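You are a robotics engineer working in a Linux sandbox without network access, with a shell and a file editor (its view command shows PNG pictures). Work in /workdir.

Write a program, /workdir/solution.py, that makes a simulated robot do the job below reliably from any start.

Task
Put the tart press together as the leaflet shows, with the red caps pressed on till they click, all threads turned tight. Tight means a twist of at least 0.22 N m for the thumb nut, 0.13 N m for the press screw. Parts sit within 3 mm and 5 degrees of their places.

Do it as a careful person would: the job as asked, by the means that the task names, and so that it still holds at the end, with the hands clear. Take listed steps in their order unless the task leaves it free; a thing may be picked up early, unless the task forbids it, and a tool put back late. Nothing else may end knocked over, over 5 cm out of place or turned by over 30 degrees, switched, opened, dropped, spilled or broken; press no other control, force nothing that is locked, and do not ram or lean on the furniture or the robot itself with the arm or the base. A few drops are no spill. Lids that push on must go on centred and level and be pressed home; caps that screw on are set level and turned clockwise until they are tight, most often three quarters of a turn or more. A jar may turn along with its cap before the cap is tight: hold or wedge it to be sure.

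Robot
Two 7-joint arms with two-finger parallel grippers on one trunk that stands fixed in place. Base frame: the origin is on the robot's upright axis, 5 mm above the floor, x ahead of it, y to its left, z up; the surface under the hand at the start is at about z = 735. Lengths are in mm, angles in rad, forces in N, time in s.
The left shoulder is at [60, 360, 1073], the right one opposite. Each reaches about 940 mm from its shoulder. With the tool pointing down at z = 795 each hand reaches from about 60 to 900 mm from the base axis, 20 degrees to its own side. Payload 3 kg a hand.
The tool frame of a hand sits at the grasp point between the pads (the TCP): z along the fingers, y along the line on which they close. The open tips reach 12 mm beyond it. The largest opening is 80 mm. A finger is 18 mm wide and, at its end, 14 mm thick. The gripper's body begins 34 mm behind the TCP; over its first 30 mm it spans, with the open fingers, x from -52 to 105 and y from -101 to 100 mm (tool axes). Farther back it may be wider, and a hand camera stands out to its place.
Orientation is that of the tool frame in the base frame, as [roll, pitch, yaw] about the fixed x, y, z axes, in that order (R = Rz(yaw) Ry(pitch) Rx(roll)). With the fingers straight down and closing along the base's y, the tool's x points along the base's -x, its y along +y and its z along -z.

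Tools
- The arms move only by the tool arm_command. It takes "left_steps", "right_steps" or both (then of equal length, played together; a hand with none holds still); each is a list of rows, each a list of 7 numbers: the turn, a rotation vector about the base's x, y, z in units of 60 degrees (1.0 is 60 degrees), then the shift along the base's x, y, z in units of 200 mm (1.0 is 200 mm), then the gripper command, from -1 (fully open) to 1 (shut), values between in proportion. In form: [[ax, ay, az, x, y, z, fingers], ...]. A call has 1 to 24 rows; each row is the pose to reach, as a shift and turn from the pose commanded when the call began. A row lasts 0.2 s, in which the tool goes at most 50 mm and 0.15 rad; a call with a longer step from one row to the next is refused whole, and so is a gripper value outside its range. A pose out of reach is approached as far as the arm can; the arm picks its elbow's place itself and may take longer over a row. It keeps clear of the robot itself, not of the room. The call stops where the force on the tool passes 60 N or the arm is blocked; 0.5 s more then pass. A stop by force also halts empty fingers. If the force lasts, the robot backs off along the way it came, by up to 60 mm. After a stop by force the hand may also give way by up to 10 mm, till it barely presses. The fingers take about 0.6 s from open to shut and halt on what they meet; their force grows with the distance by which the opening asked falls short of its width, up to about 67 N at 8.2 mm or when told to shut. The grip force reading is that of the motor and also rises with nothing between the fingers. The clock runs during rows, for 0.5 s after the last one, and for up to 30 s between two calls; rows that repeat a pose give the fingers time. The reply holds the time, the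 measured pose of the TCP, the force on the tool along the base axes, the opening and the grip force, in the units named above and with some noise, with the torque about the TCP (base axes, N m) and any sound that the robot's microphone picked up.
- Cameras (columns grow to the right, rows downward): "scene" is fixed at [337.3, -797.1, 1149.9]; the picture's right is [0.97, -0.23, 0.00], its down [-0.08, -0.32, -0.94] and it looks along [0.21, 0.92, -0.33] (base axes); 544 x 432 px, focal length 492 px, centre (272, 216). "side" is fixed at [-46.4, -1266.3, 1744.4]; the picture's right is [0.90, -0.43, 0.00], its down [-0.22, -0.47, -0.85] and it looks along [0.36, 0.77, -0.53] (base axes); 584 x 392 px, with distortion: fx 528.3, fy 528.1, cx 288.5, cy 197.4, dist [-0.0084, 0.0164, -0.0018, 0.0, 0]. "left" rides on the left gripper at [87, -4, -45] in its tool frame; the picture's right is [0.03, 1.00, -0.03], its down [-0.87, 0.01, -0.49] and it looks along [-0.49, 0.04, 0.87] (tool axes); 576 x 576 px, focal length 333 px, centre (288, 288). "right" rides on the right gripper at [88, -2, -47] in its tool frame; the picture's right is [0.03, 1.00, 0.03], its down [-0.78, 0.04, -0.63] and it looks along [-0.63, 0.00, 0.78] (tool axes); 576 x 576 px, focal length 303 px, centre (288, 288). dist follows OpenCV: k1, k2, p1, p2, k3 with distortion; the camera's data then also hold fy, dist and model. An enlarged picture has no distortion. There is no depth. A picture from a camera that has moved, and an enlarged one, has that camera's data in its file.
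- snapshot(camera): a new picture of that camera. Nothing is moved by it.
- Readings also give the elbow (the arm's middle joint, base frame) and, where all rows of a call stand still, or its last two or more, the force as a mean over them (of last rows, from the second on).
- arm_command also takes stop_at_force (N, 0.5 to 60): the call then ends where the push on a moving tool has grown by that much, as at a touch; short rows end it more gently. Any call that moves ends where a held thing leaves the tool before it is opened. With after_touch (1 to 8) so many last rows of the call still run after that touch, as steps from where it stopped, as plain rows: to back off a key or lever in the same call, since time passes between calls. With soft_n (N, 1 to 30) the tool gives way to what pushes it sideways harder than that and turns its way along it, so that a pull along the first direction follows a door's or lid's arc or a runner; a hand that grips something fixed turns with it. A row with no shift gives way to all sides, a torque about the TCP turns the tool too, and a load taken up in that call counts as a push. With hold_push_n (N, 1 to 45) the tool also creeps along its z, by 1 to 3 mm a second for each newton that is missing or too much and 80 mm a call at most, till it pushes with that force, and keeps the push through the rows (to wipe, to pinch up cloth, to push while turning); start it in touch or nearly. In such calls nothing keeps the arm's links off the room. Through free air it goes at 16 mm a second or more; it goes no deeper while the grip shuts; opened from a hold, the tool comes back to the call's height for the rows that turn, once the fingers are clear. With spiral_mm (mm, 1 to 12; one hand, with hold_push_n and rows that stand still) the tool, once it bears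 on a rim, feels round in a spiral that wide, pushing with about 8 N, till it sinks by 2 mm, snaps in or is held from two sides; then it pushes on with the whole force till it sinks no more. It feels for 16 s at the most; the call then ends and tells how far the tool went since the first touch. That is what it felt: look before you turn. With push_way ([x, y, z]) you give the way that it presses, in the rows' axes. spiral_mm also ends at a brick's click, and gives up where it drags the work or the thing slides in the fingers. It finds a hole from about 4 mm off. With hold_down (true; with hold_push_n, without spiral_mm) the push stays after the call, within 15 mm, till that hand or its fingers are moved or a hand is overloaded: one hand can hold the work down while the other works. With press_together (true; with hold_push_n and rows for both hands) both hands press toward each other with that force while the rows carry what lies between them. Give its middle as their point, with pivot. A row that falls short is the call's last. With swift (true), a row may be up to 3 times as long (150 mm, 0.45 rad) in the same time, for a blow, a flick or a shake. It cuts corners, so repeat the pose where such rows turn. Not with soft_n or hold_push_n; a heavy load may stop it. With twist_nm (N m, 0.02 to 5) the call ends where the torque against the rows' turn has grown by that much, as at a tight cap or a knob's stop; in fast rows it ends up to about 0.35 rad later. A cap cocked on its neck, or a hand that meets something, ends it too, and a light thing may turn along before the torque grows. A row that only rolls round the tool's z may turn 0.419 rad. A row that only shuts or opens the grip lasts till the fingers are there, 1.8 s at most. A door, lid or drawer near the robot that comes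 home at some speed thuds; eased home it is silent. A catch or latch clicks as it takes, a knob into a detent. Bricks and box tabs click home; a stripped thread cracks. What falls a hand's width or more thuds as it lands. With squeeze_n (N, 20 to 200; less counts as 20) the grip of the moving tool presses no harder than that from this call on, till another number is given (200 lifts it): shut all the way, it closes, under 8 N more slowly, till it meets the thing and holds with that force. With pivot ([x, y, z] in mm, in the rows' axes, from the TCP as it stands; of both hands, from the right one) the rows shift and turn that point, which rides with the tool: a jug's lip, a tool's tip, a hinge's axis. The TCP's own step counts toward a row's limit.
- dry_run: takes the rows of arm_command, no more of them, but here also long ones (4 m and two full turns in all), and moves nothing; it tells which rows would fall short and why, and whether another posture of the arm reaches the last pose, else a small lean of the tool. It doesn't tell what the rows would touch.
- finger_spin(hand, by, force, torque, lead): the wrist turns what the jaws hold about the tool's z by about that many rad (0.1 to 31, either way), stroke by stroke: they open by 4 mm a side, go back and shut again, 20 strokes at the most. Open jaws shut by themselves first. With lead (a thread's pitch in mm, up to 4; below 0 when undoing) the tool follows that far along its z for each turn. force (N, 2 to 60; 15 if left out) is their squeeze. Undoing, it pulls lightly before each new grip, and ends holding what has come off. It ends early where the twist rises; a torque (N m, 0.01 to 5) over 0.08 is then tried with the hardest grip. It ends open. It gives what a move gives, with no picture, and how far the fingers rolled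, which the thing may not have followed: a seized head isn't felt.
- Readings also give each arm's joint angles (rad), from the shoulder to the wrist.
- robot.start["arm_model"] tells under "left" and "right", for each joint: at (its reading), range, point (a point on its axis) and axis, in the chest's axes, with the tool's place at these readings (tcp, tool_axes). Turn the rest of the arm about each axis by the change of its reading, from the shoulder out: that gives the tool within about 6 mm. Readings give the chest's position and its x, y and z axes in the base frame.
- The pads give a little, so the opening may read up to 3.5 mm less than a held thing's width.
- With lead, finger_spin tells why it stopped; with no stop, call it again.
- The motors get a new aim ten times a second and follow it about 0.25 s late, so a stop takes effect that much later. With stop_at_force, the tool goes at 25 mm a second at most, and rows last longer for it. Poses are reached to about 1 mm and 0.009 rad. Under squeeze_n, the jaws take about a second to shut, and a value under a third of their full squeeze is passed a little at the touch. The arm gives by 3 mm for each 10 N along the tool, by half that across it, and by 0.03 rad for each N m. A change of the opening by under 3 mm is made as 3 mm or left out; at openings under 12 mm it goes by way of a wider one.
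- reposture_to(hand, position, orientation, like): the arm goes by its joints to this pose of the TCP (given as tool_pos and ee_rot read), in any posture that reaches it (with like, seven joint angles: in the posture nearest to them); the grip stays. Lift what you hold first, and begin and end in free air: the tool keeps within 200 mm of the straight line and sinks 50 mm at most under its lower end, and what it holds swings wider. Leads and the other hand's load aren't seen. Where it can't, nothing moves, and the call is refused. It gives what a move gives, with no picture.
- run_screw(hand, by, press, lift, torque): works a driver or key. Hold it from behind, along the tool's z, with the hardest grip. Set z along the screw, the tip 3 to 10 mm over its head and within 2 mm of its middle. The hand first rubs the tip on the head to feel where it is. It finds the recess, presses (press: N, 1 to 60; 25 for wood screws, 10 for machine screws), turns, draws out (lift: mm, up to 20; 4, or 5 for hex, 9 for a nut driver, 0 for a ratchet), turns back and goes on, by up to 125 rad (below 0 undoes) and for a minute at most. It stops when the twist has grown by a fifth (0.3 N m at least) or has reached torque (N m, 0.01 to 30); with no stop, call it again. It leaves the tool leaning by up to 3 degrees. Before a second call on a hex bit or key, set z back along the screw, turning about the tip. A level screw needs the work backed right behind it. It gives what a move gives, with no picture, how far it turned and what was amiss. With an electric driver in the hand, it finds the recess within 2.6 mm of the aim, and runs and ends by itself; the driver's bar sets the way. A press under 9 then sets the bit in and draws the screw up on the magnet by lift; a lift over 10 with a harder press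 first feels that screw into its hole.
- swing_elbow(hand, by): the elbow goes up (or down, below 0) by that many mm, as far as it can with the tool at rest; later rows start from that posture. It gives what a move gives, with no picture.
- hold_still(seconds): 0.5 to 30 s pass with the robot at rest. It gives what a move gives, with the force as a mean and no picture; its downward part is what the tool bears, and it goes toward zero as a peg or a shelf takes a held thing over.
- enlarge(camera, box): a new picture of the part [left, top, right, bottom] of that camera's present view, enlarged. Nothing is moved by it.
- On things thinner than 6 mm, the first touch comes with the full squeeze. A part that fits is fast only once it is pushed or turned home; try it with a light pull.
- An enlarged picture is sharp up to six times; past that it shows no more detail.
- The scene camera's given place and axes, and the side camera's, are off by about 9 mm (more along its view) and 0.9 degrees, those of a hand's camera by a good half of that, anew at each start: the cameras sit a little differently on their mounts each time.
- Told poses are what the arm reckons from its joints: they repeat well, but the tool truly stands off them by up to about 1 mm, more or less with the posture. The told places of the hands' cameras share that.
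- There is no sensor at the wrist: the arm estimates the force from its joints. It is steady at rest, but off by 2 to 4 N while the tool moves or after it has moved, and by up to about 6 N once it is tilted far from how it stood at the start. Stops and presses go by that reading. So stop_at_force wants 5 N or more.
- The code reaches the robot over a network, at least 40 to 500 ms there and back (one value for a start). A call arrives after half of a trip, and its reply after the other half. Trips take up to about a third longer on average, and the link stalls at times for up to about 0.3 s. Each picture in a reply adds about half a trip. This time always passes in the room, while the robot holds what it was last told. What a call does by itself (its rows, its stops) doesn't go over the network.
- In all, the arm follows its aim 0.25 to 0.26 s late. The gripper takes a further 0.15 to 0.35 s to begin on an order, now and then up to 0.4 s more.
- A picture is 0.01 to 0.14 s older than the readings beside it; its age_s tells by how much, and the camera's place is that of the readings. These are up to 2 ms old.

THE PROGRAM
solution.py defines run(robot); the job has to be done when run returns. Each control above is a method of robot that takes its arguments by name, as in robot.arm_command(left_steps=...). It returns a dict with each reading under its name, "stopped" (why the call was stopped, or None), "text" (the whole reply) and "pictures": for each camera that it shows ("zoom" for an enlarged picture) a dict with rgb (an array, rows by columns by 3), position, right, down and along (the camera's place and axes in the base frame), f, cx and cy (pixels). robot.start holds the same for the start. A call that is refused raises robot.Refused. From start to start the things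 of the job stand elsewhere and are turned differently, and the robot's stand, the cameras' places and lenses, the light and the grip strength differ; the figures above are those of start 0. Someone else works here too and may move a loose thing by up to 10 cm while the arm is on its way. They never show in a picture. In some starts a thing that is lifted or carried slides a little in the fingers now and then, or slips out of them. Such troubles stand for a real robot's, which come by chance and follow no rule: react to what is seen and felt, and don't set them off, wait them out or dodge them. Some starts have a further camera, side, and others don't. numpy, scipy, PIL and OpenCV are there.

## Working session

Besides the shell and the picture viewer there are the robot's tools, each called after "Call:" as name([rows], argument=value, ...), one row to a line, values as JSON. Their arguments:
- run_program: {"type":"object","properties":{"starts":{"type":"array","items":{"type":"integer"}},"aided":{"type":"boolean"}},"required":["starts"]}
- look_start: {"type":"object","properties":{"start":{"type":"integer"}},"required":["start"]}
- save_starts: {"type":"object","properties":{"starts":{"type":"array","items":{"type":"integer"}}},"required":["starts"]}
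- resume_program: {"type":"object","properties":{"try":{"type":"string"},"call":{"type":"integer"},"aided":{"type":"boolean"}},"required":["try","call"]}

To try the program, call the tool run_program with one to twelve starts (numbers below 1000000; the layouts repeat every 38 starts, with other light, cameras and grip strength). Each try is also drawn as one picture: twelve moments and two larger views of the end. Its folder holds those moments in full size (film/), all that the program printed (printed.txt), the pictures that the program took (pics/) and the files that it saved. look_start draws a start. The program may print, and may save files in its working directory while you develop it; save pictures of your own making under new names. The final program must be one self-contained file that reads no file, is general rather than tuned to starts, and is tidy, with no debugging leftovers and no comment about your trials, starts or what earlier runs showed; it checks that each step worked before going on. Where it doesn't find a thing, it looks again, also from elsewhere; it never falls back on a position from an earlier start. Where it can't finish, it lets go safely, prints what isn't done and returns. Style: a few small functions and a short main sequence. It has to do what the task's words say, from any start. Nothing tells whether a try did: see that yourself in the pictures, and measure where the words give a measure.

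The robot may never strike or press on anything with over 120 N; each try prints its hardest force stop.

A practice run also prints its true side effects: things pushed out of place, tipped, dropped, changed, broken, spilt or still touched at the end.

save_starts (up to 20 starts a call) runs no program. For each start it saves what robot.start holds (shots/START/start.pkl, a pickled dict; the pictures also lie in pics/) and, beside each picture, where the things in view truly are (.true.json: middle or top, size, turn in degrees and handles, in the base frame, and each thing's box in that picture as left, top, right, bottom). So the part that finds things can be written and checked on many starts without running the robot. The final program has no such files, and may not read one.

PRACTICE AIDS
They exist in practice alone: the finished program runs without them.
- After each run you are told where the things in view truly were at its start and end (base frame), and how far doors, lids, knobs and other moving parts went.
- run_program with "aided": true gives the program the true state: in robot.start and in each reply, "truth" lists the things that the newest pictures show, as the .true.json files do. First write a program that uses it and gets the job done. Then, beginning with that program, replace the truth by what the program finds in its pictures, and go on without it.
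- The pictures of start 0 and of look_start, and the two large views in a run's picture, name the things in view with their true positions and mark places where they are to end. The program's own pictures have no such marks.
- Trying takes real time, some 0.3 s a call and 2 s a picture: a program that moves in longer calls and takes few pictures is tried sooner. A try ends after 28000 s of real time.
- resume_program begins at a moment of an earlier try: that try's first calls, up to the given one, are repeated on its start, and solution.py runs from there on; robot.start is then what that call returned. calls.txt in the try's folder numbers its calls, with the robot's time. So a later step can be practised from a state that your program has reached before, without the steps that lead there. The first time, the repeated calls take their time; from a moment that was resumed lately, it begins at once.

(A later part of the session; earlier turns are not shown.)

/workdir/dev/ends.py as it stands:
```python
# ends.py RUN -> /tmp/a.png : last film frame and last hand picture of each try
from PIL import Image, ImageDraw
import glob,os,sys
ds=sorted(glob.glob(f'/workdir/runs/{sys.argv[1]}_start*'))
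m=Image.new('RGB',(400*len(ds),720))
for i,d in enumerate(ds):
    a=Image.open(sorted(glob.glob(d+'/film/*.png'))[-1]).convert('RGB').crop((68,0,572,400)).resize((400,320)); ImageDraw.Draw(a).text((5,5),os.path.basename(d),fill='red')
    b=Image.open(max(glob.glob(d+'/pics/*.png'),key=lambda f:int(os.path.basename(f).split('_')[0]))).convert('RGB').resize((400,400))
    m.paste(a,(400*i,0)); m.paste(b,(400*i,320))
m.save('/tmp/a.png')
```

Call:
run_program(starts=[162,128,129,130,131])

```text
start 162: the program ran to its end; ended at 2048 s after 898 calls; force stops 0; side effects: none; picture: runs/064_start162/film.png
truly, at the start (base frame, mm): press die middle [701.0, 333.0, 749.0], turned -30.0 degrees; fluted tart tin middle [764.0, 373.0, 748.0], turned 49.0 degrees; press plunger middle [674.0, 229.0, 768.0], turned -171.0 degrees; stop sleeve middle [730.0, -253.0, 761.0], turned 26.0 degrees; guide bush middle [467.0, -137.0, 750.0], turned -174.0 degrees; press die middle [695.0, -190.0, 749.0], turned 165.0 degrees; fluted tart tin middle [522.0, 311.0, 748.0], turned -11.0 degrees; press plunger middle [466.0, 239.0, 768.0], turned -7.0 degrees; stop sleeve middle [429.0, 66.0, 761.0], turned -132.0 degrees; guide bush middle [652.0, 44.0, 750.0], turned -171.0 degrees; ram bar middle [702.0, 47.0, 745.0], turned -88.0 degrees; thrust pad middle [793.0, -142.0, 748.0], turned -176.0 degrees; press bridge middle [752.0, 60.0, 747.0], turned -88.0 degrees; plunger cap middle [761.0, -315.0, 748.0], turned -28.0 degrees; thumb nut middle [517.0, 30.0, 747.0], turned 13.0 degrees; plunger cap middle [662.0, -63.0, 748.0], turned 157.0 degrees
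truly, at the end (base frame, mm): press die middle [587.0, 87.0, 768.0], turned -97.0 degrees; fluted tart tin middle [587.0, 87.0, 774.0], turned -9.0 degrees; press plunger middle [587.0, 87.0, 797.0], turned 132.0 degrees; stop sleeve middle [584.0, 143.0, 781.0], turned 24.0 degrees; guide bush middle [595.0, -65.0, 815.0], turned -175.0 degrees; press die middle [591.0, -9.0, 768.0], turned -117.0 degrees; fluted tart tin middle [592.0, -9.0, 774.0], turned 51.0 degrees; press plunger middle [592.0, -9.0, 797.0], turned 56.0 degrees; stop sleeve middle [594.0, -65.0, 781.0], turned -133.0 degrees; guide bush middle [584.0, 143.0, 815.0], turned -128.0 degrees; ram bar middle [589.0, 39.0, 810.0], turned -87.0 degrees; thrust pad middle [589.0, 40.0, 817.0], turned 137.0 degrees; press bridge middle [590.0, 39.0, 866.0], turned -87.0 degrees; plunger cap middle [592.0, -9.0, 825.0], turned 39.0 degrees; thumb nut middle [595.0, -65.0, 878.0], turned -145.0 degrees; plunger cap middle [587.0, 87.0, 825.0], turned 49.0 degrees
The tart press is put together.

start 128: the program ran to its end; ended at 2143 s after 982 calls; force stops 0; side effects: none; picture: runs/064_start128/film.png
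truly, at the start (base frame, mm): press die middle [583.0, -219.0, 757.0], turned 11.0 degrees; fluted tart tin middle [411.0, -171.0, 756.0], turned -20.0 degrees; press plunger middle [744.0, 211.0, 777.0], turned 173.0 degrees; stop sleeve middle [464.0, -378.0, 769.0], turned -137.0 degrees; guide bush middle [708.0, -196.0, 758.0], turned 139.0 degrees; press die middle [740.0, -271.0, 757.0], turned 155.0 degrees; fluted tart tin middle [463.0, 14.0, 756.0], turned 108.0 degrees; press plunger middle [835.0, 287.0, 777.0], turned -106.0 degrees; stop sleeve middle [469.0, -134.0, 769.0], turned -122.0 degrees; guide bush middle [644.0, 297.0, 758.0], turned 145.0 degrees; ram bar middle [778.0, -12.0, 753.0], turned -91.0 degrees; thrust pad middle [515.0, 84.0, 756.0], turned 120.0 degrees; press bridge middle [709.0, 9.0, 755.0], turned -83.0 degrees; plunger cap middle [381.0, -225.0, 756.0], turned -65.0 degrees; thumb nut middle [667.0, -254.0, 755.0], turned -90.0 degrees; plunger cap middle [496.0, 200.0, 756.0], turned -160.0 degrees
truly, at the end (base frame, mm): press die middle [592.0, -32.0, 777.0], turned 85.0 degrees; fluted tart tin middle [602.0, 64.0, 782.0], turned -95.0 degrees; press plunger middle [593.0, -32.0, 805.0], turned -135.0 degrees; stop sleeve middle [608.0, 121.0, 789.0], turned -139.0 degrees; guide bush middle [586.0, -88.0, 823.0], turned -29.0 degrees; press die middle [602.0, 64.0, 777.0], turned 88.0 degrees; fluted tart tin middle [592.0, -32.0, 782.0], turned 162.0 degrees; press plunger middle [603.0, 64.0, 805.0], turned -172.0 degrees; stop sleeve middle [586.0, -88.0, 789.0], turned -123.0 degrees; guide bush middle [608.0, 120.0, 823.0], turned 144.0 degrees; ram bar middle [597.0, 16.0, 818.0], turned -96.0 degrees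; thrust pad middle [597.0, 16.0, 825.0], turned 164.0 degrees; press bridge middle [597.0, 17.0, 875.0], turned -96.0 degrees; plunger cap middle [603.0, 64.0, 833.0], turned -165.0 degrees; thumb nut middle [586.0, -88.0, 887.0], turned 91.0 degrees; plunger cap middle [593.0, -32.0, 833.0], turned -111.0 degrees
Looking again: the bush slipped out of the fingers.
The tart press is put together.

start 129: the program ran to its end; ended at 2202 s after 1039 calls; force stops 0; side effects: none; picture: runs/064_start129/film.png
truly, at the start (base frame, mm): press die middle [493.0, -189.0, 748.0], turned -43.0 degrees; fluted tart tin middle [712.0, -258.0, 747.0], turned 132.0 degrees; press plunger middle [631.0, -231.0, 767.0], turned 111.0 degrees; stop sleeve middle [573.0, 332.0, 760.0], turned 86.0 degrees; guide bush middle [767.0, -73.0, 749.0], turned -82.0 degrees; press die middle [455.0, 223.0, 748.0], turned 122.0 degrees; fluted tart tin middle [704.0, 255.0, 747.0], turned 75.0 degrees; press plunger middle [747.0, 362.0, 767.0], turned -108.0 degrees; stop sleeve middle [763.0, 5.0, 760.0], turned 19.0 degrees; guide bush middle [746.0, -143.0, 749.0], turned 16.0 degrees; ram bar middle [443.0, -8.0, 744.0], turned 94.0 degrees; thrust pad middle [713.0, 140.0, 747.0], turned -175.0 degrees; press bridge middle [650.0, -48.0, 746.0], turned 96.0 degrees; plunger cap middle [558.0, 218.0, 747.0], turned -66.0 degrees; thumb nut middle [586.0, -290.0, 746.0], turned 108.0 degrees; plunger cap middle [796.0, -287.0, 747.0], turned -80.0 degrees
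truly, at the end (base frame, mm): press die middle [557.0, -35.0, 767.0], turned 13.0 degrees; fluted tart tin middle [557.0, -35.0, 773.0], turned -175.0 degrees; press plunger middle [557.0, -34.0, 796.0], turned -158.0 degrees; stop sleeve middle [547.0, 117.0, 780.0], turned 90.0 degrees; guide bush middle [561.0, -91.0, 814.0], turned -83.0 degrees; press die middle [550.0, 61.0, 767.0], turned 67.0 degrees; fluted tart tin middle [550.0, 61.0, 773.0], turned 19.0 degrees; press plunger middle [550.0, 61.0, 796.0], turned -163.0 degrees; stop sleeve middle [561.0, -91.0, 780.0], turned 19.0 degrees; guide bush middle [546.0, 117.0, 814.0], turned 14.0 degrees; ram bar middle [553.0, 13.0, 809.0], turned -86.0 degrees; thrust pad middle [553.0, 13.0, 816.0], turned 140.0 degrees; press bridge middle [553.0, 12.0, 865.0], turned 94.0 degrees; plunger cap middle [550.0, 61.0, 824.0], turned -47.0 degrees; thumb nut middle [561.0, -91.0, 877.0], turned 124.0 degrees; plunger cap middle [557.0, -34.0, 824.0], turned -21.0 degrees
Looking again: the die slipped out of the fingers.
Looking again: the plunger slipped out of the fingers.
Looking again: the nut is not between the fingers.
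The tart press is put together.

start 130: the program ran to its end; ended at 2368 s after 1024 calls; force stops 1, the hardest at 60 N; side effects: none; picture: runs/064_start130/film.png
truly, at the start (base frame, mm): press die middle [388.0, -18.0, 750.0], turned 19.0 degrees; fluted tart tin middle [586.0, -232.0, 749.0], turned -92.0 degrees; press plunger middle [786.0, 445.0, 768.0], turned -158.0 degrees; stop sleeve middle [625.0, -93.0, 762.0], turned -103.0 degrees; guide bush middle [624.0, 367.0, 751.0], turned -155.0 degrees; press die middle [410.0, 97.0, 750.0], turned 92.0 degrees; fluted tart tin middle [499.0, -170.0, 749.0], turned -119.0 degrees; press plunger middle [530.0, -365.0, 768.0], turned -89.0 degrees; stop sleeve middle [770.0, 338.0, 762.0], turned 3.0 degrees; guide bush middle [446.0, -113.0, 751.0], turned -12.0 degrees; ram bar middle [765.0, 106.0, 746.0], turned 97.0 degrees; thrust pad middle [480.0, 411.0, 749.0], turned -134.0 degrees; press bridge middle [688.0, 102.0, 748.0], turned 99.0 degrees; plunger cap middle [807.0, -231.0, 749.0], turned -53.0 degrees; thumb nut middle [443.0, 187.0, 748.0], turned 99.0 degrees; plunger cap middle [747.0, -163.0, 749.0], turned -38.0 degrees
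truly, at the end (base frame, mm): press die middle [579.0, 110.0, 768.0], turned -36.0 degrees; fluted tart tin middle [579.0, 110.0, 774.0], turned 176.0 degrees; press plunger middle [579.0, 110.0, 796.0], turned 149.0 degrees; stop sleeve middle [591.0, -33.0, 781.0], turned 172.0 degrees; guide bush middle [591.0, -33.0, 812.0], turned -155.0 degrees; press die middle [586.0, 20.0, 768.0], turned 157.0 degrees; fluted tart tin middle [586.0, 20.0, 774.0], turned -55.0 degrees; press plunger middle [587.0, 20.0, 796.0], turned -22.0 degrees; stop sleeve middle [574.0, 164.0, 781.0], turned 0.0 degrees; guide bush middle [575.0, 163.0, 812.0], turned -11.0 degrees; ram bar middle [583.0, 65.0, 807.0], turned -85.0 degrees; thrust pad middle [582.0, 64.0, 814.0], turned 176.0 degrees; press bridge middle [582.0, 65.0, 861.0], turned 95.0 degrees; plunger cap middle [579.0, 110.0, 822.0], turned -138.0 degrees; thumb nut middle [574.0, 163.0, 872.0], turned 10.0 degrees; plunger cap middle [587.0, 20.0, 822.0], turned -68.0 degrees
Looking again: the bridge is not where it was to be left.
Looking again: the nut slipped out of the fingers.
The tart press is put together.

start 131: the program ran to its end; ended at 1970 s after 850 calls; force stops 0; side effects: none; picture: runs/064_start131/film.png
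truly, at the start (base frame, mm): press die middle [746.0, -252.0, 757.0], turned -94.0 degrees; fluted tart tin middle [410.0, -50.0, 756.0], turned -52.0 degrees; press plunger middle [536.0, -234.0, 776.0], turned 75.0 degrees; stop sleeve middle [593.0, 302.0, 769.0], turned 117.0 degrees; guide bush middle [776.0, -80.0, 758.0], turned 94.0 degrees; press die middle [708.0, 481.0, 757.0], turned 88.0 degrees; fluted tart tin middle [542.0, 293.0, 756.0], turned 30.0 degrees; press plunger middle [805.0, 368.0, 776.0], turned 110.0 degrees; stop sleeve middle [625.0, -96.0, 769.0], turned -129.0 degrees; guide bush middle [492.0, 173.0, 758.0], turned 52.0 degrees; ram bar middle [675.0, 82.0, 753.0], turned -95.0 degrees; thrust pad middle [718.0, -125.0, 756.0], turned -10.0 degrees; press bridge middle [767.0, 125.0, 755.0], turned 84.0 degrees; plunger cap middle [418.0, -222.0, 756.0], turned -53.0 degrees; thumb nut middle [669.0, 378.0, 755.0], turned 11.0 degrees; plunger cap middle [508.0, 60.0, 756.0], turned 176.0 degrees
truly, at the end (base frame, mm): press die middle [594.0, 123.0, 776.0], turned -152.0 degrees; fluted tart tin middle [588.0, 32.0, 781.0], turned 5.0 degrees; press plunger middle [594.0, 123.0, 803.0], turned 12.0 degrees; stop sleeve middle [597.0, 176.0, 788.0], turned 118.0 degrees; guide bush middle [597.0, 176.0, 820.0], turned 96.0 degrees; press die middle [588.0, 32.0, 776.0], turned 145.0 degrees; fluted tart tin middle [594.0, 123.0, 781.0], turned -34.0 degrees; press plunger middle [588.0, 32.0, 803.0], turned 166.0 degrees; stop sleeve middle [584.0, -22.0, 788.0], turned 163.0 degrees; guide bush middle [584.0, -22.0, 820.0], turned 50.0 degrees; ram bar middle [591.0, 77.0, 815.0], turned -94.0 degrees; thrust pad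 middle [591.0, 77.0, 821.0], turned 41.0 degrees; press bridge middle [590.0, 78.0, 869.0], turned 86.0 degrees; plunger cap middle [594.0, 123.0, 829.0], turned -112.0 degrees; thumb nut middle [584.0, -22.0, 880.0], turned 100.0 degrees; plunger cap middle [588.0, 32.0, 829.0], turned -123.0 degrees
The tart press is put together.
```

```bash
cd /workdir; python3 dev/ends.py 064
```

```text
(no output)
```

View /tmp/a.png

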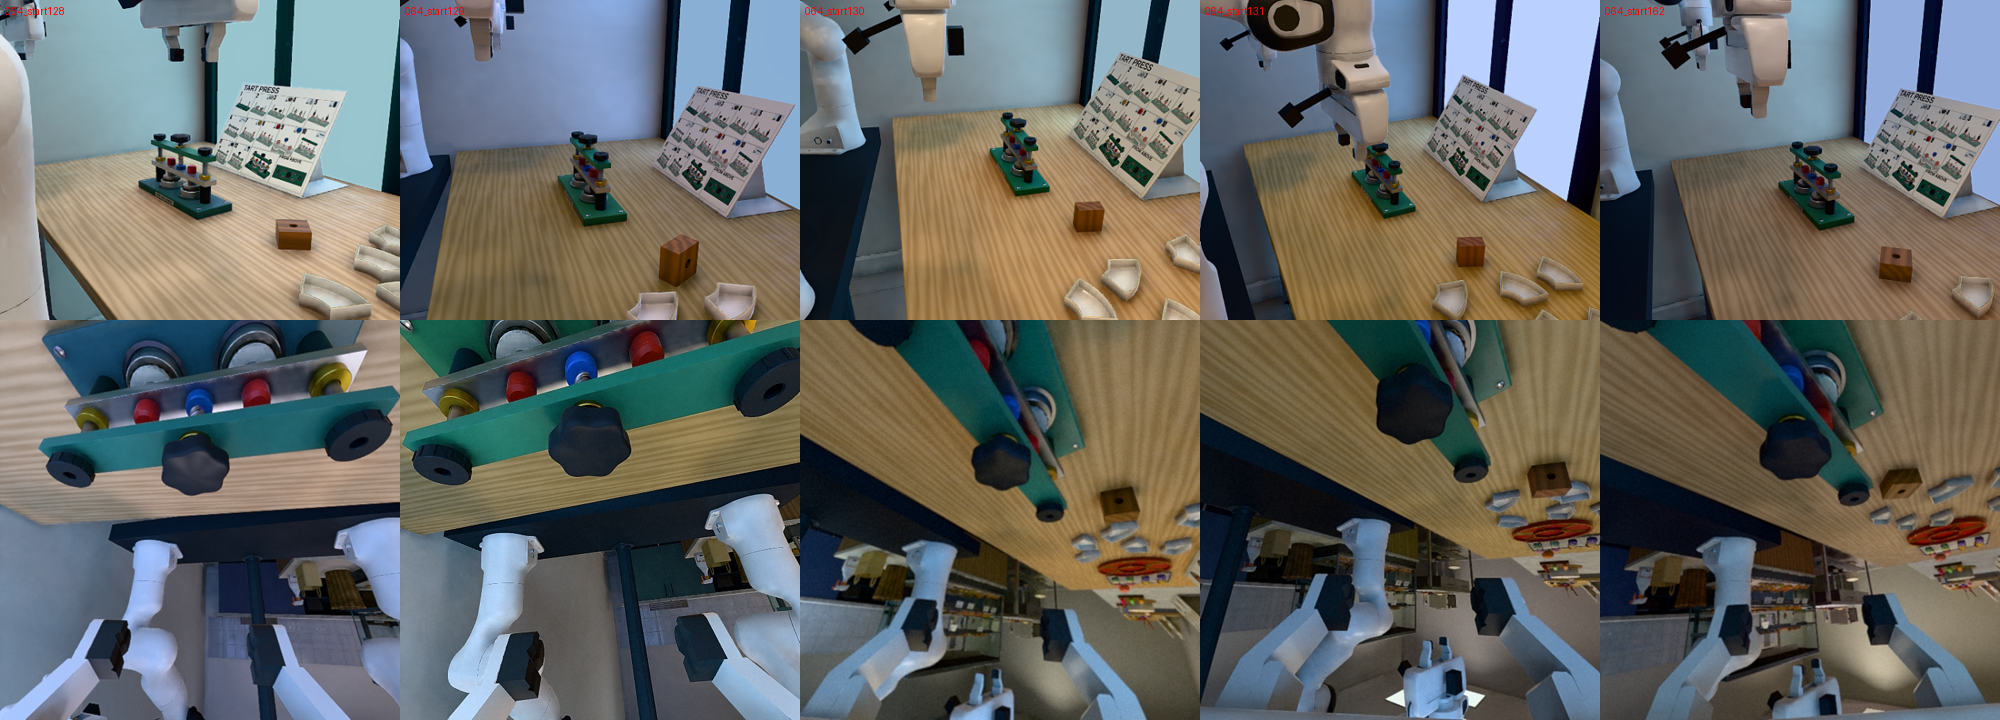

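Call:
run_program(starts=[132,133,134,135,136])

```text
start 132: the program ran to its end; ended at 2355 s after 1084 calls; force stops 0; side effects: none; picture: runs/065_start132/film.png
truly, at the start (base frame, mm): press die middle [400.0, -178.0, 743.0], turned 170.0 degrees; fluted tart tin middle [830.0, -339.0, 742.0], turned 70.0 degrees; press plunger middle [713.0, -201.0, 762.0], turned -166.0 degrees; stop sleeve middle [595.0, 331.0, 755.0], turned 123.0 degrees; guide bush middle [490.0, 218.0, 744.0], turned -27.0 degrees; press die middle [754.0, -373.0, 743.0], turned 153.0 degrees; fluted tart tin middle [632.0, 200.0, 742.0], turned -16.0 degrees; press plunger middle [598.0, 250.0, 762.0], turned 12.0 degrees; stop sleeve middle [433.0, -116.0, 755.0], turned 124.0 degrees; guide bush middle [544.0, -333.0, 744.0], turned 156.0 degrees; ram bar middle [716.0, 142.0, 740.0], turned 78.0 degrees; thrust pad middle [748.0, -275.0, 742.0], turned 68.0 degrees; press bridge middle [772.0, -54.0, 741.0], turned -85.0 degrees; plunger cap middle [348.0, -157.0, 742.0], turned -47.0 degrees; thumb nut middle [463.0, -50.0, 741.0], turned -30.0 degrees; plunger cap middle [806.0, 317.0, 742.0], turned -168.0 degrees
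truly, at the end (base frame, mm): press die middle [583.0, 11.0, 762.0], turned 64.0 degrees; fluted tart tin middle [576.0, -79.0, 767.0], turned 105.0 degrees; press plunger middle [577.0, -79.0, 789.0], turned -111.0 degrees; stop sleeve middle [587.0, 64.0, 774.0], turned 125.0 degrees; guide bush middle [587.0, 64.0, 806.0], turned -27.0 degrees; press die middle [576.0, -79.0, 762.0], turned -150.0 degrees; fluted tart tin middle [583.0, 11.0, 767.0], turned -65.0 degrees; press plunger middle [583.0, 12.0, 789.0], turned -52.0 degrees; stop sleeve middle [572.0, -133.0, 774.0], turned 125.0 degrees; guide bush middle [573.0, -133.0, 806.0], turned 151.0 degrees; ram bar middle [580.0, -34.0, 801.0], turned 86.0 degrees; thrust pad middle [579.0, -34.0, 807.0], turned 119.0 degrees; press bridge middle [579.0, -34.0, 854.0], turned -94.0 degrees; plunger cap middle [577.0, -79.0, 815.0], turned 4.0 degrees; thumb nut middle [572.0, -133.0, 865.0], turned -17.0 degrees; plunger cap middle [583.0, 12.0, 815.0], turned 123.0 degrees
Looking again: the die slipped out of the fingers.
Looking again: the die slipped out of the fingers.
Looking again: the die is not between the fingers.
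The tart press is put together.

start 133: the program ran to its end; ended at 2142 s after 842 calls; force stops 0; side effects: none; picture: runs/065_start133/film.png
truly, at the start (base frame, mm): press die middle [563.0, 424.0, 741.0], turned 44.0 degrees; fluted tart tin middle [675.0, 295.0, 740.0], turned -33.0 degrees; press plunger middle [666.0, -174.0, 759.0], turned 68.0 degrees; stop sleeve middle [517.0, 35.0, 753.0], turned -25.0 degrees; guide bush middle [471.0, 6.0, 742.0], turned -47.0 degrees; press die middle [452.0, 68.0, 741.0], turned -175.0 degrees; fluted tart tin middle [707.0, 439.0, 740.0], turned 59.0 degrees; press plunger middle [776.0, 446.0, 759.0], turned 38.0 degrees; stop sleeve middle [587.0, 246.0, 753.0], turned -168.0 degrees; guide bush middle [778.0, 212.0, 742.0], turned -14.0 degrees; ram bar middle [689.0, 67.0, 737.0], turned -77.0 degrees; thrust pad middle [750.0, -355.0, 740.0], turned -153.0 degrees; press bridge middle [787.0, 35.0, 739.0], turned -73.0 degrees; plunger cap middle [816.0, -171.0, 740.0], turned 160.0 degrees; thumb nut middle [700.0, -228.0, 739.0], turned -21.0 degrees; plunger cap middle [607.0, -304.0, 740.0], turned 104.0 degrees
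truly, at the end (base frame, mm): press die middle [587.0, 96.0, 759.0], turned -13.0 degrees; fluted tart tin middle [587.0, 96.0, 764.0], turned -90.0 degrees; press plunger middle [593.0, 7.0, 786.0], turned 162.0 degrees; stop sleeve middle [596.0, -46.0, 771.0], turned -24.0 degrees; guide bush middle [596.0, -46.0, 803.0], turned -48.0 degrees; press die middle [593.0, 7.0, 759.0], turned -91.0 degrees; fluted tart tin middle [593.0, 7.0, 764.0], turned 130.0 degrees; press plunger middle [587.0, 96.0, 786.0], turned -19.0 degrees; stop sleeve middle [584.0, 149.0, 771.0], turned -134.0 degrees; guide bush middle [584.0, 149.0, 803.0], turned -15.0 degrees; ram bar middle [590.0, 52.0, 798.0], turned 94.0 degrees; thrust pad middle [590.0, 52.0, 804.0], turned 66.0 degrees; press bridge middle [590.0, 52.0, 851.0], turned -86.0 degrees; plunger cap middle [593.0, 7.0, 812.0], turned -137.0 degrees; thumb nut middle [584.0, 149.0, 862.0], turned 124.0 degrees; plunger cap middle [587.0, 96.0, 812.0], turned -113.0 degrees
The tart press is put together.

start 134: the program ran to its end; ended at 2126 s after 911 calls; force stops 0; side effects: none; picture: runs/065_start134/film.png
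truly, at the start (base frame, mm): press die middle [819.0, 367.0, 757.0], turned -41.0 degrees; fluted tart tin middle [543.0, -194.0, 757.0], turned 107.0 degrees; press plunger middle [408.0, 303.0, 777.0], turned 28.0 degrees; stop sleeve middle [530.0, 34.0, 770.0], turned 179.0 degrees; guide bush middle [526.0, -55.0, 758.0], turned -120.0 degrees; press die middle [769.0, 6.0, 757.0], turned -9.0 degrees; fluted tart tin middle [462.0, -63.0, 757.0], turned 8.0 degrees; press plunger middle [583.0, 348.0, 777.0], turned 129.0 degrees; stop sleeve middle [721.0, -105.0, 770.0], turned -25.0 degrees; guide bush middle [676.0, 353.0, 758.0], turned -41.0 degrees; ram bar middle [696.0, 62.0, 754.0], turned -100.0 degrees; thrust pad middle [427.0, 128.0, 757.0], turned -109.0 degrees; press bridge middle [822.0, 200.0, 756.0], turned 82.0 degrees; plunger cap middle [723.0, -169.0, 757.0], turned 62.0 degrees; thumb nut middle [488.0, 366.0, 756.0], turned 122.0 degrees; plunger cap middle [789.0, -264.0, 757.0], turned 35.0 degrees
truly, at the end (base frame, mm): press die middle [618.0, 37.0, 777.0], turned 51.0 degrees; fluted tart tin middle [617.0, 37.0, 783.0], turned 160.0 degrees; press plunger middle [629.0, 131.0, 806.0], turned -37.0 degrees; stop sleeve middle [612.0, -19.0, 790.0], turned 179.0 degrees; guide bush middle [634.0, 187.0, 824.0], turned -127.0 degrees; press die middle [629.0, 132.0, 777.0], turned -74.0 degrees; fluted tart tin middle [629.0, 132.0, 783.0], turned -59.0 degrees; press plunger middle [618.0, 36.0, 806.0], turned -177.0 degrees; stop sleeve middle [634.0, 188.0, 790.0], turned -28.0 degrees; guide bush middle [612.0, -19.0, 824.0], turned -47.0 degrees; ram bar middle [623.0, 84.0, 818.0], turned -96.0 degrees; thrust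 pad middle [623.0, 84.0, 825.0], turned -65.0 degrees; press bridge middle [624.0, 84.0, 875.0], turned -96.0 degrees; plunger cap middle [618.0, 36.0, 834.0], turned 104.0 degrees; thumb nut middle [634.0, 187.0, 887.0], turned -11.0 degrees; plunger cap middle [628.0, 131.0, 835.0], turned -25.0 degrees
Looking again: the die slipped out of the fingers.
The tart press is put together.

start 135: the program ran to its end; ended at 2801 s after 1096 calls; force stops 1, the hardest at 60 N; side effects: none; picture: runs/065_start135/film.png
truly, at the start (base frame, mm): press die middle [491.0, 65.0, 752.0], turned 116.0 degrees; fluted tart tin middle [549.0, 280.0, 751.0], turned -75.0 degrees; press plunger middle [483.0, -355.0, 770.0], turned -95.0 degrees; stop sleeve middle [781.0, -205.0, 764.0], turned -20.0 degrees; guide bush middle [546.0, -150.0, 752.0], turned -6.0 degrees; press die middle [453.0, -255.0, 752.0], turned 95.0 degrees; fluted tart tin middle [789.0, -269.0, 751.0], turned 67.0 degrees; press plunger middle [741.0, 317.0, 770.0], turned -141.0 degrees; stop sleeve middle [611.0, 183.0, 764.0], turned 102.0 degrees; guide bush middle [775.0, 257.0, 752.0], turned 82.0 degrees; ram bar middle [778.0, -40.0, 748.0], turned 91.0 degrees; thrust pad middle [774.0, -399.0, 751.0], turned 126.0 degrees; press bridge middle [687.0, -126.0, 750.0], turned 85.0 degrees; plunger cap middle [787.0, 187.0, 751.0], turned 166.0 degrees; thumb nut middle [461.0, 227.0, 750.0], turned -59.0 degrees; plunger cap middle [378.0, -210.0, 751.0], turned -7.0 degrees
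truly, at the end (base frame, mm): press die middle [613.0, -66.0, 770.0], turned 176.0 degrees; fluted tart tin middle [613.0, -66.0, 775.0], turned -18.0 degrees; press plunger middle [618.0, 23.0, 797.0], turned -158.0 degrees; stop sleeve middle [611.0, -119.0, 782.0], turned -15.0 degrees; guide bush middle [610.0, -119.0, 814.0], turned 6.0 degrees; press die middle [618.0, 24.0, 770.0], turned 52.0 degrees; fluted tart tin middle [618.0, 23.0, 775.0], turned 34.0 degrees; press plunger middle [613.0, -66.0, 797.0], turned -83.0 degrees; stop sleeve middle [621.0, 76.0, 782.0], turned 127.0 degrees; guide bush middle [621.0, 77.0, 814.0], turned 85.0 degrees; ram bar middle [615.0, -21.0, 809.0], turned -93.0 degrees; thrust pad middle [615.0, -22.0, 815.0], turned 178.0 degrees; press bridge middle [615.0, -21.0, 862.0], turned 87.0 degrees; plunger cap middle [613.0, -66.0, 823.0], turned -141.0 degrees; thumb nut middle [620.0, 77.0, 873.0], turned -111.0 degrees; plunger cap middle [618.0, 23.0, 823.0], turned -75.0 degrees
Looking again: the fingers missed the die.
Looking again: the screw is not where it was.
The tart press is put together.

start 136: the program ran to its end; ended at 2157 s after 870 calls; force stops 0; side effects: none; picture: runs/065_start136/film.png
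truly, at the start (base frame, mm): press die middle [443.0, -42.0, 746.0], turned -167.0 degrees; fluted tart tin middle [591.0, 332.0, 746.0], turned -147.0 degrees; press plunger middle [795.0, -181.0, 765.0], turned -144.0 degrees; stop sleeve middle [701.0, 278.0, 758.0], turned 123.0 degrees; guide bush middle [497.0, -106.0, 747.0], turned -149.0 degrees; press die middle [794.0, -36.0, 746.0], turned 44.0 degrees; fluted tart tin middle [477.0, 130.0, 746.0], turned 44.0 degrees; press plunger middle [712.0, 406.0, 765.0], turned -166.0 degrees; stop sleeve middle [756.0, -389.0, 758.0], turned 18.0 degrees; guide bush middle [687.0, -276.0, 747.0], turned 45.0 degrees; ram bar middle [709.0, -60.0, 743.0], turned -77.0 degrees; thrust pad middle [613.0, 171.0, 746.0], turned -85.0 degrees; press bridge middle [794.0, 112.0, 745.0], turned -112.0 degrees; plunger cap middle [759.0, -263.0, 746.0], turned -144.0 degrees; thumb nut middle [824.0, -304.0, 745.0], turned 163.0 degrees; plunger cap middle [402.0, -170.0, 746.0], turned 47.0 degrees
truly, at the end (base frame, mm): press die middle [613.0, -49.0, 765.0], turned -110.0 degrees; fluted tart tin middle [613.0, -49.0, 770.0], turned -89.0 degrees; press plunger middle [616.0, 41.0, 792.0], turned 154.0 degrees; stop sleeve middle [617.0, 94.0, 777.0], turned 112.0 degrees; guide bush middle [611.0, -102.0, 809.0], turned -151.0 degrees; press die middle [616.0, 40.0, 765.0], turned 82.0 degrees; fluted tart tin middle [616.0, 41.0, 770.0], turned -19.0 degrees; press plunger middle [613.0, -49.0, 792.0], turned -108.0 degrees; stop sleeve middle [611.0, -102.0, 777.0], turned 47.0 degrees; guide bush middle [618.0, 94.0, 809.0], turned 88.0 degrees; ram bar middle [614.0, -4.0, 804.0], turned 88.0 degrees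; thrust pad middle [614.0, -4.0, 810.0], turned 53.0 degrees; press bridge middle [614.0, -3.0, 857.0], turned 88.0 degrees; plunger cap middle [613.0, -49.0, 818.0], turned -106.0 degrees; thumb nut middle [611.0, -102.0, 868.0], turned -79.0 degrees; plunger cap middle [616.0, 41.0, 818.0], turned -80.0 degrees
Looking again: the sleeve is not where it was.
The tart press is put together.
```

```bash
cd /workdir && awk 'NF>4' runs/064_start130/calls.txt | cut -c1-160 | head -5
```

```text
(no output)
```

```bash
cd /workdir; python3 dev/ends.py 065; cmp solution.py dev/final_063.py && cmp solution.py runs/065_start136/solution.py && echo same; grep -n -i -E 'note\(|DEV|pickle|truth|imwrite|\bopen\(["f]|trial|layout|start [0-9]' solution.py; grep -n 'print(' solution.py
```

```text
same
1744:            print(f"Looking again: {trouble}.")
1756:        print("The tart press is put together.")
1758:        print(f"Stopped: {trouble}. Not done: {', '.join(todo)}.")
```

View /tmp/a.png

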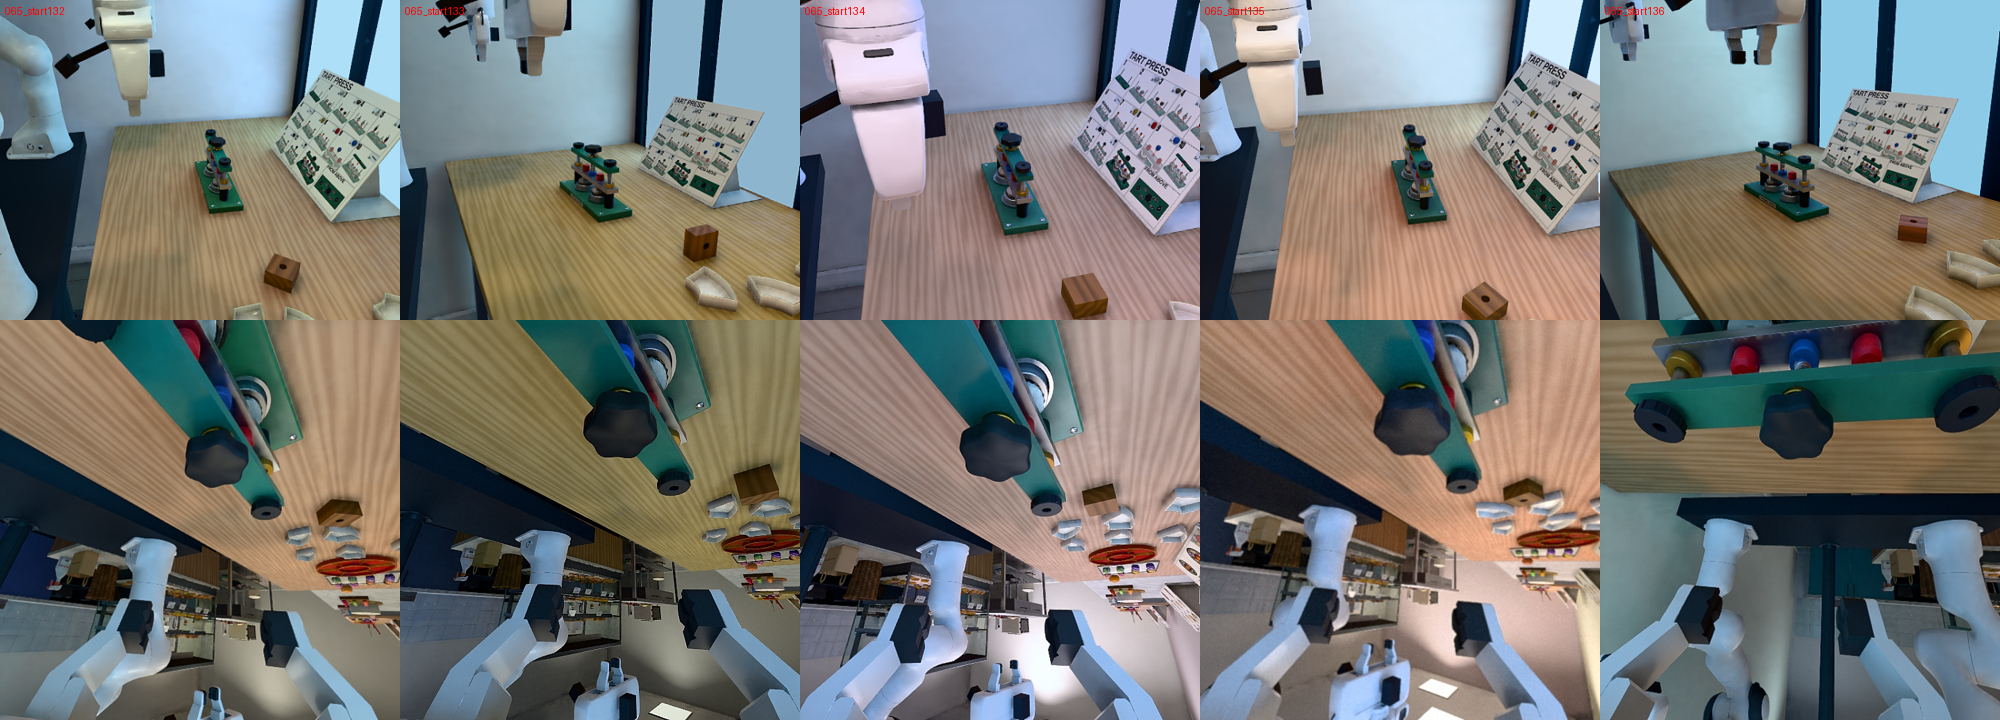

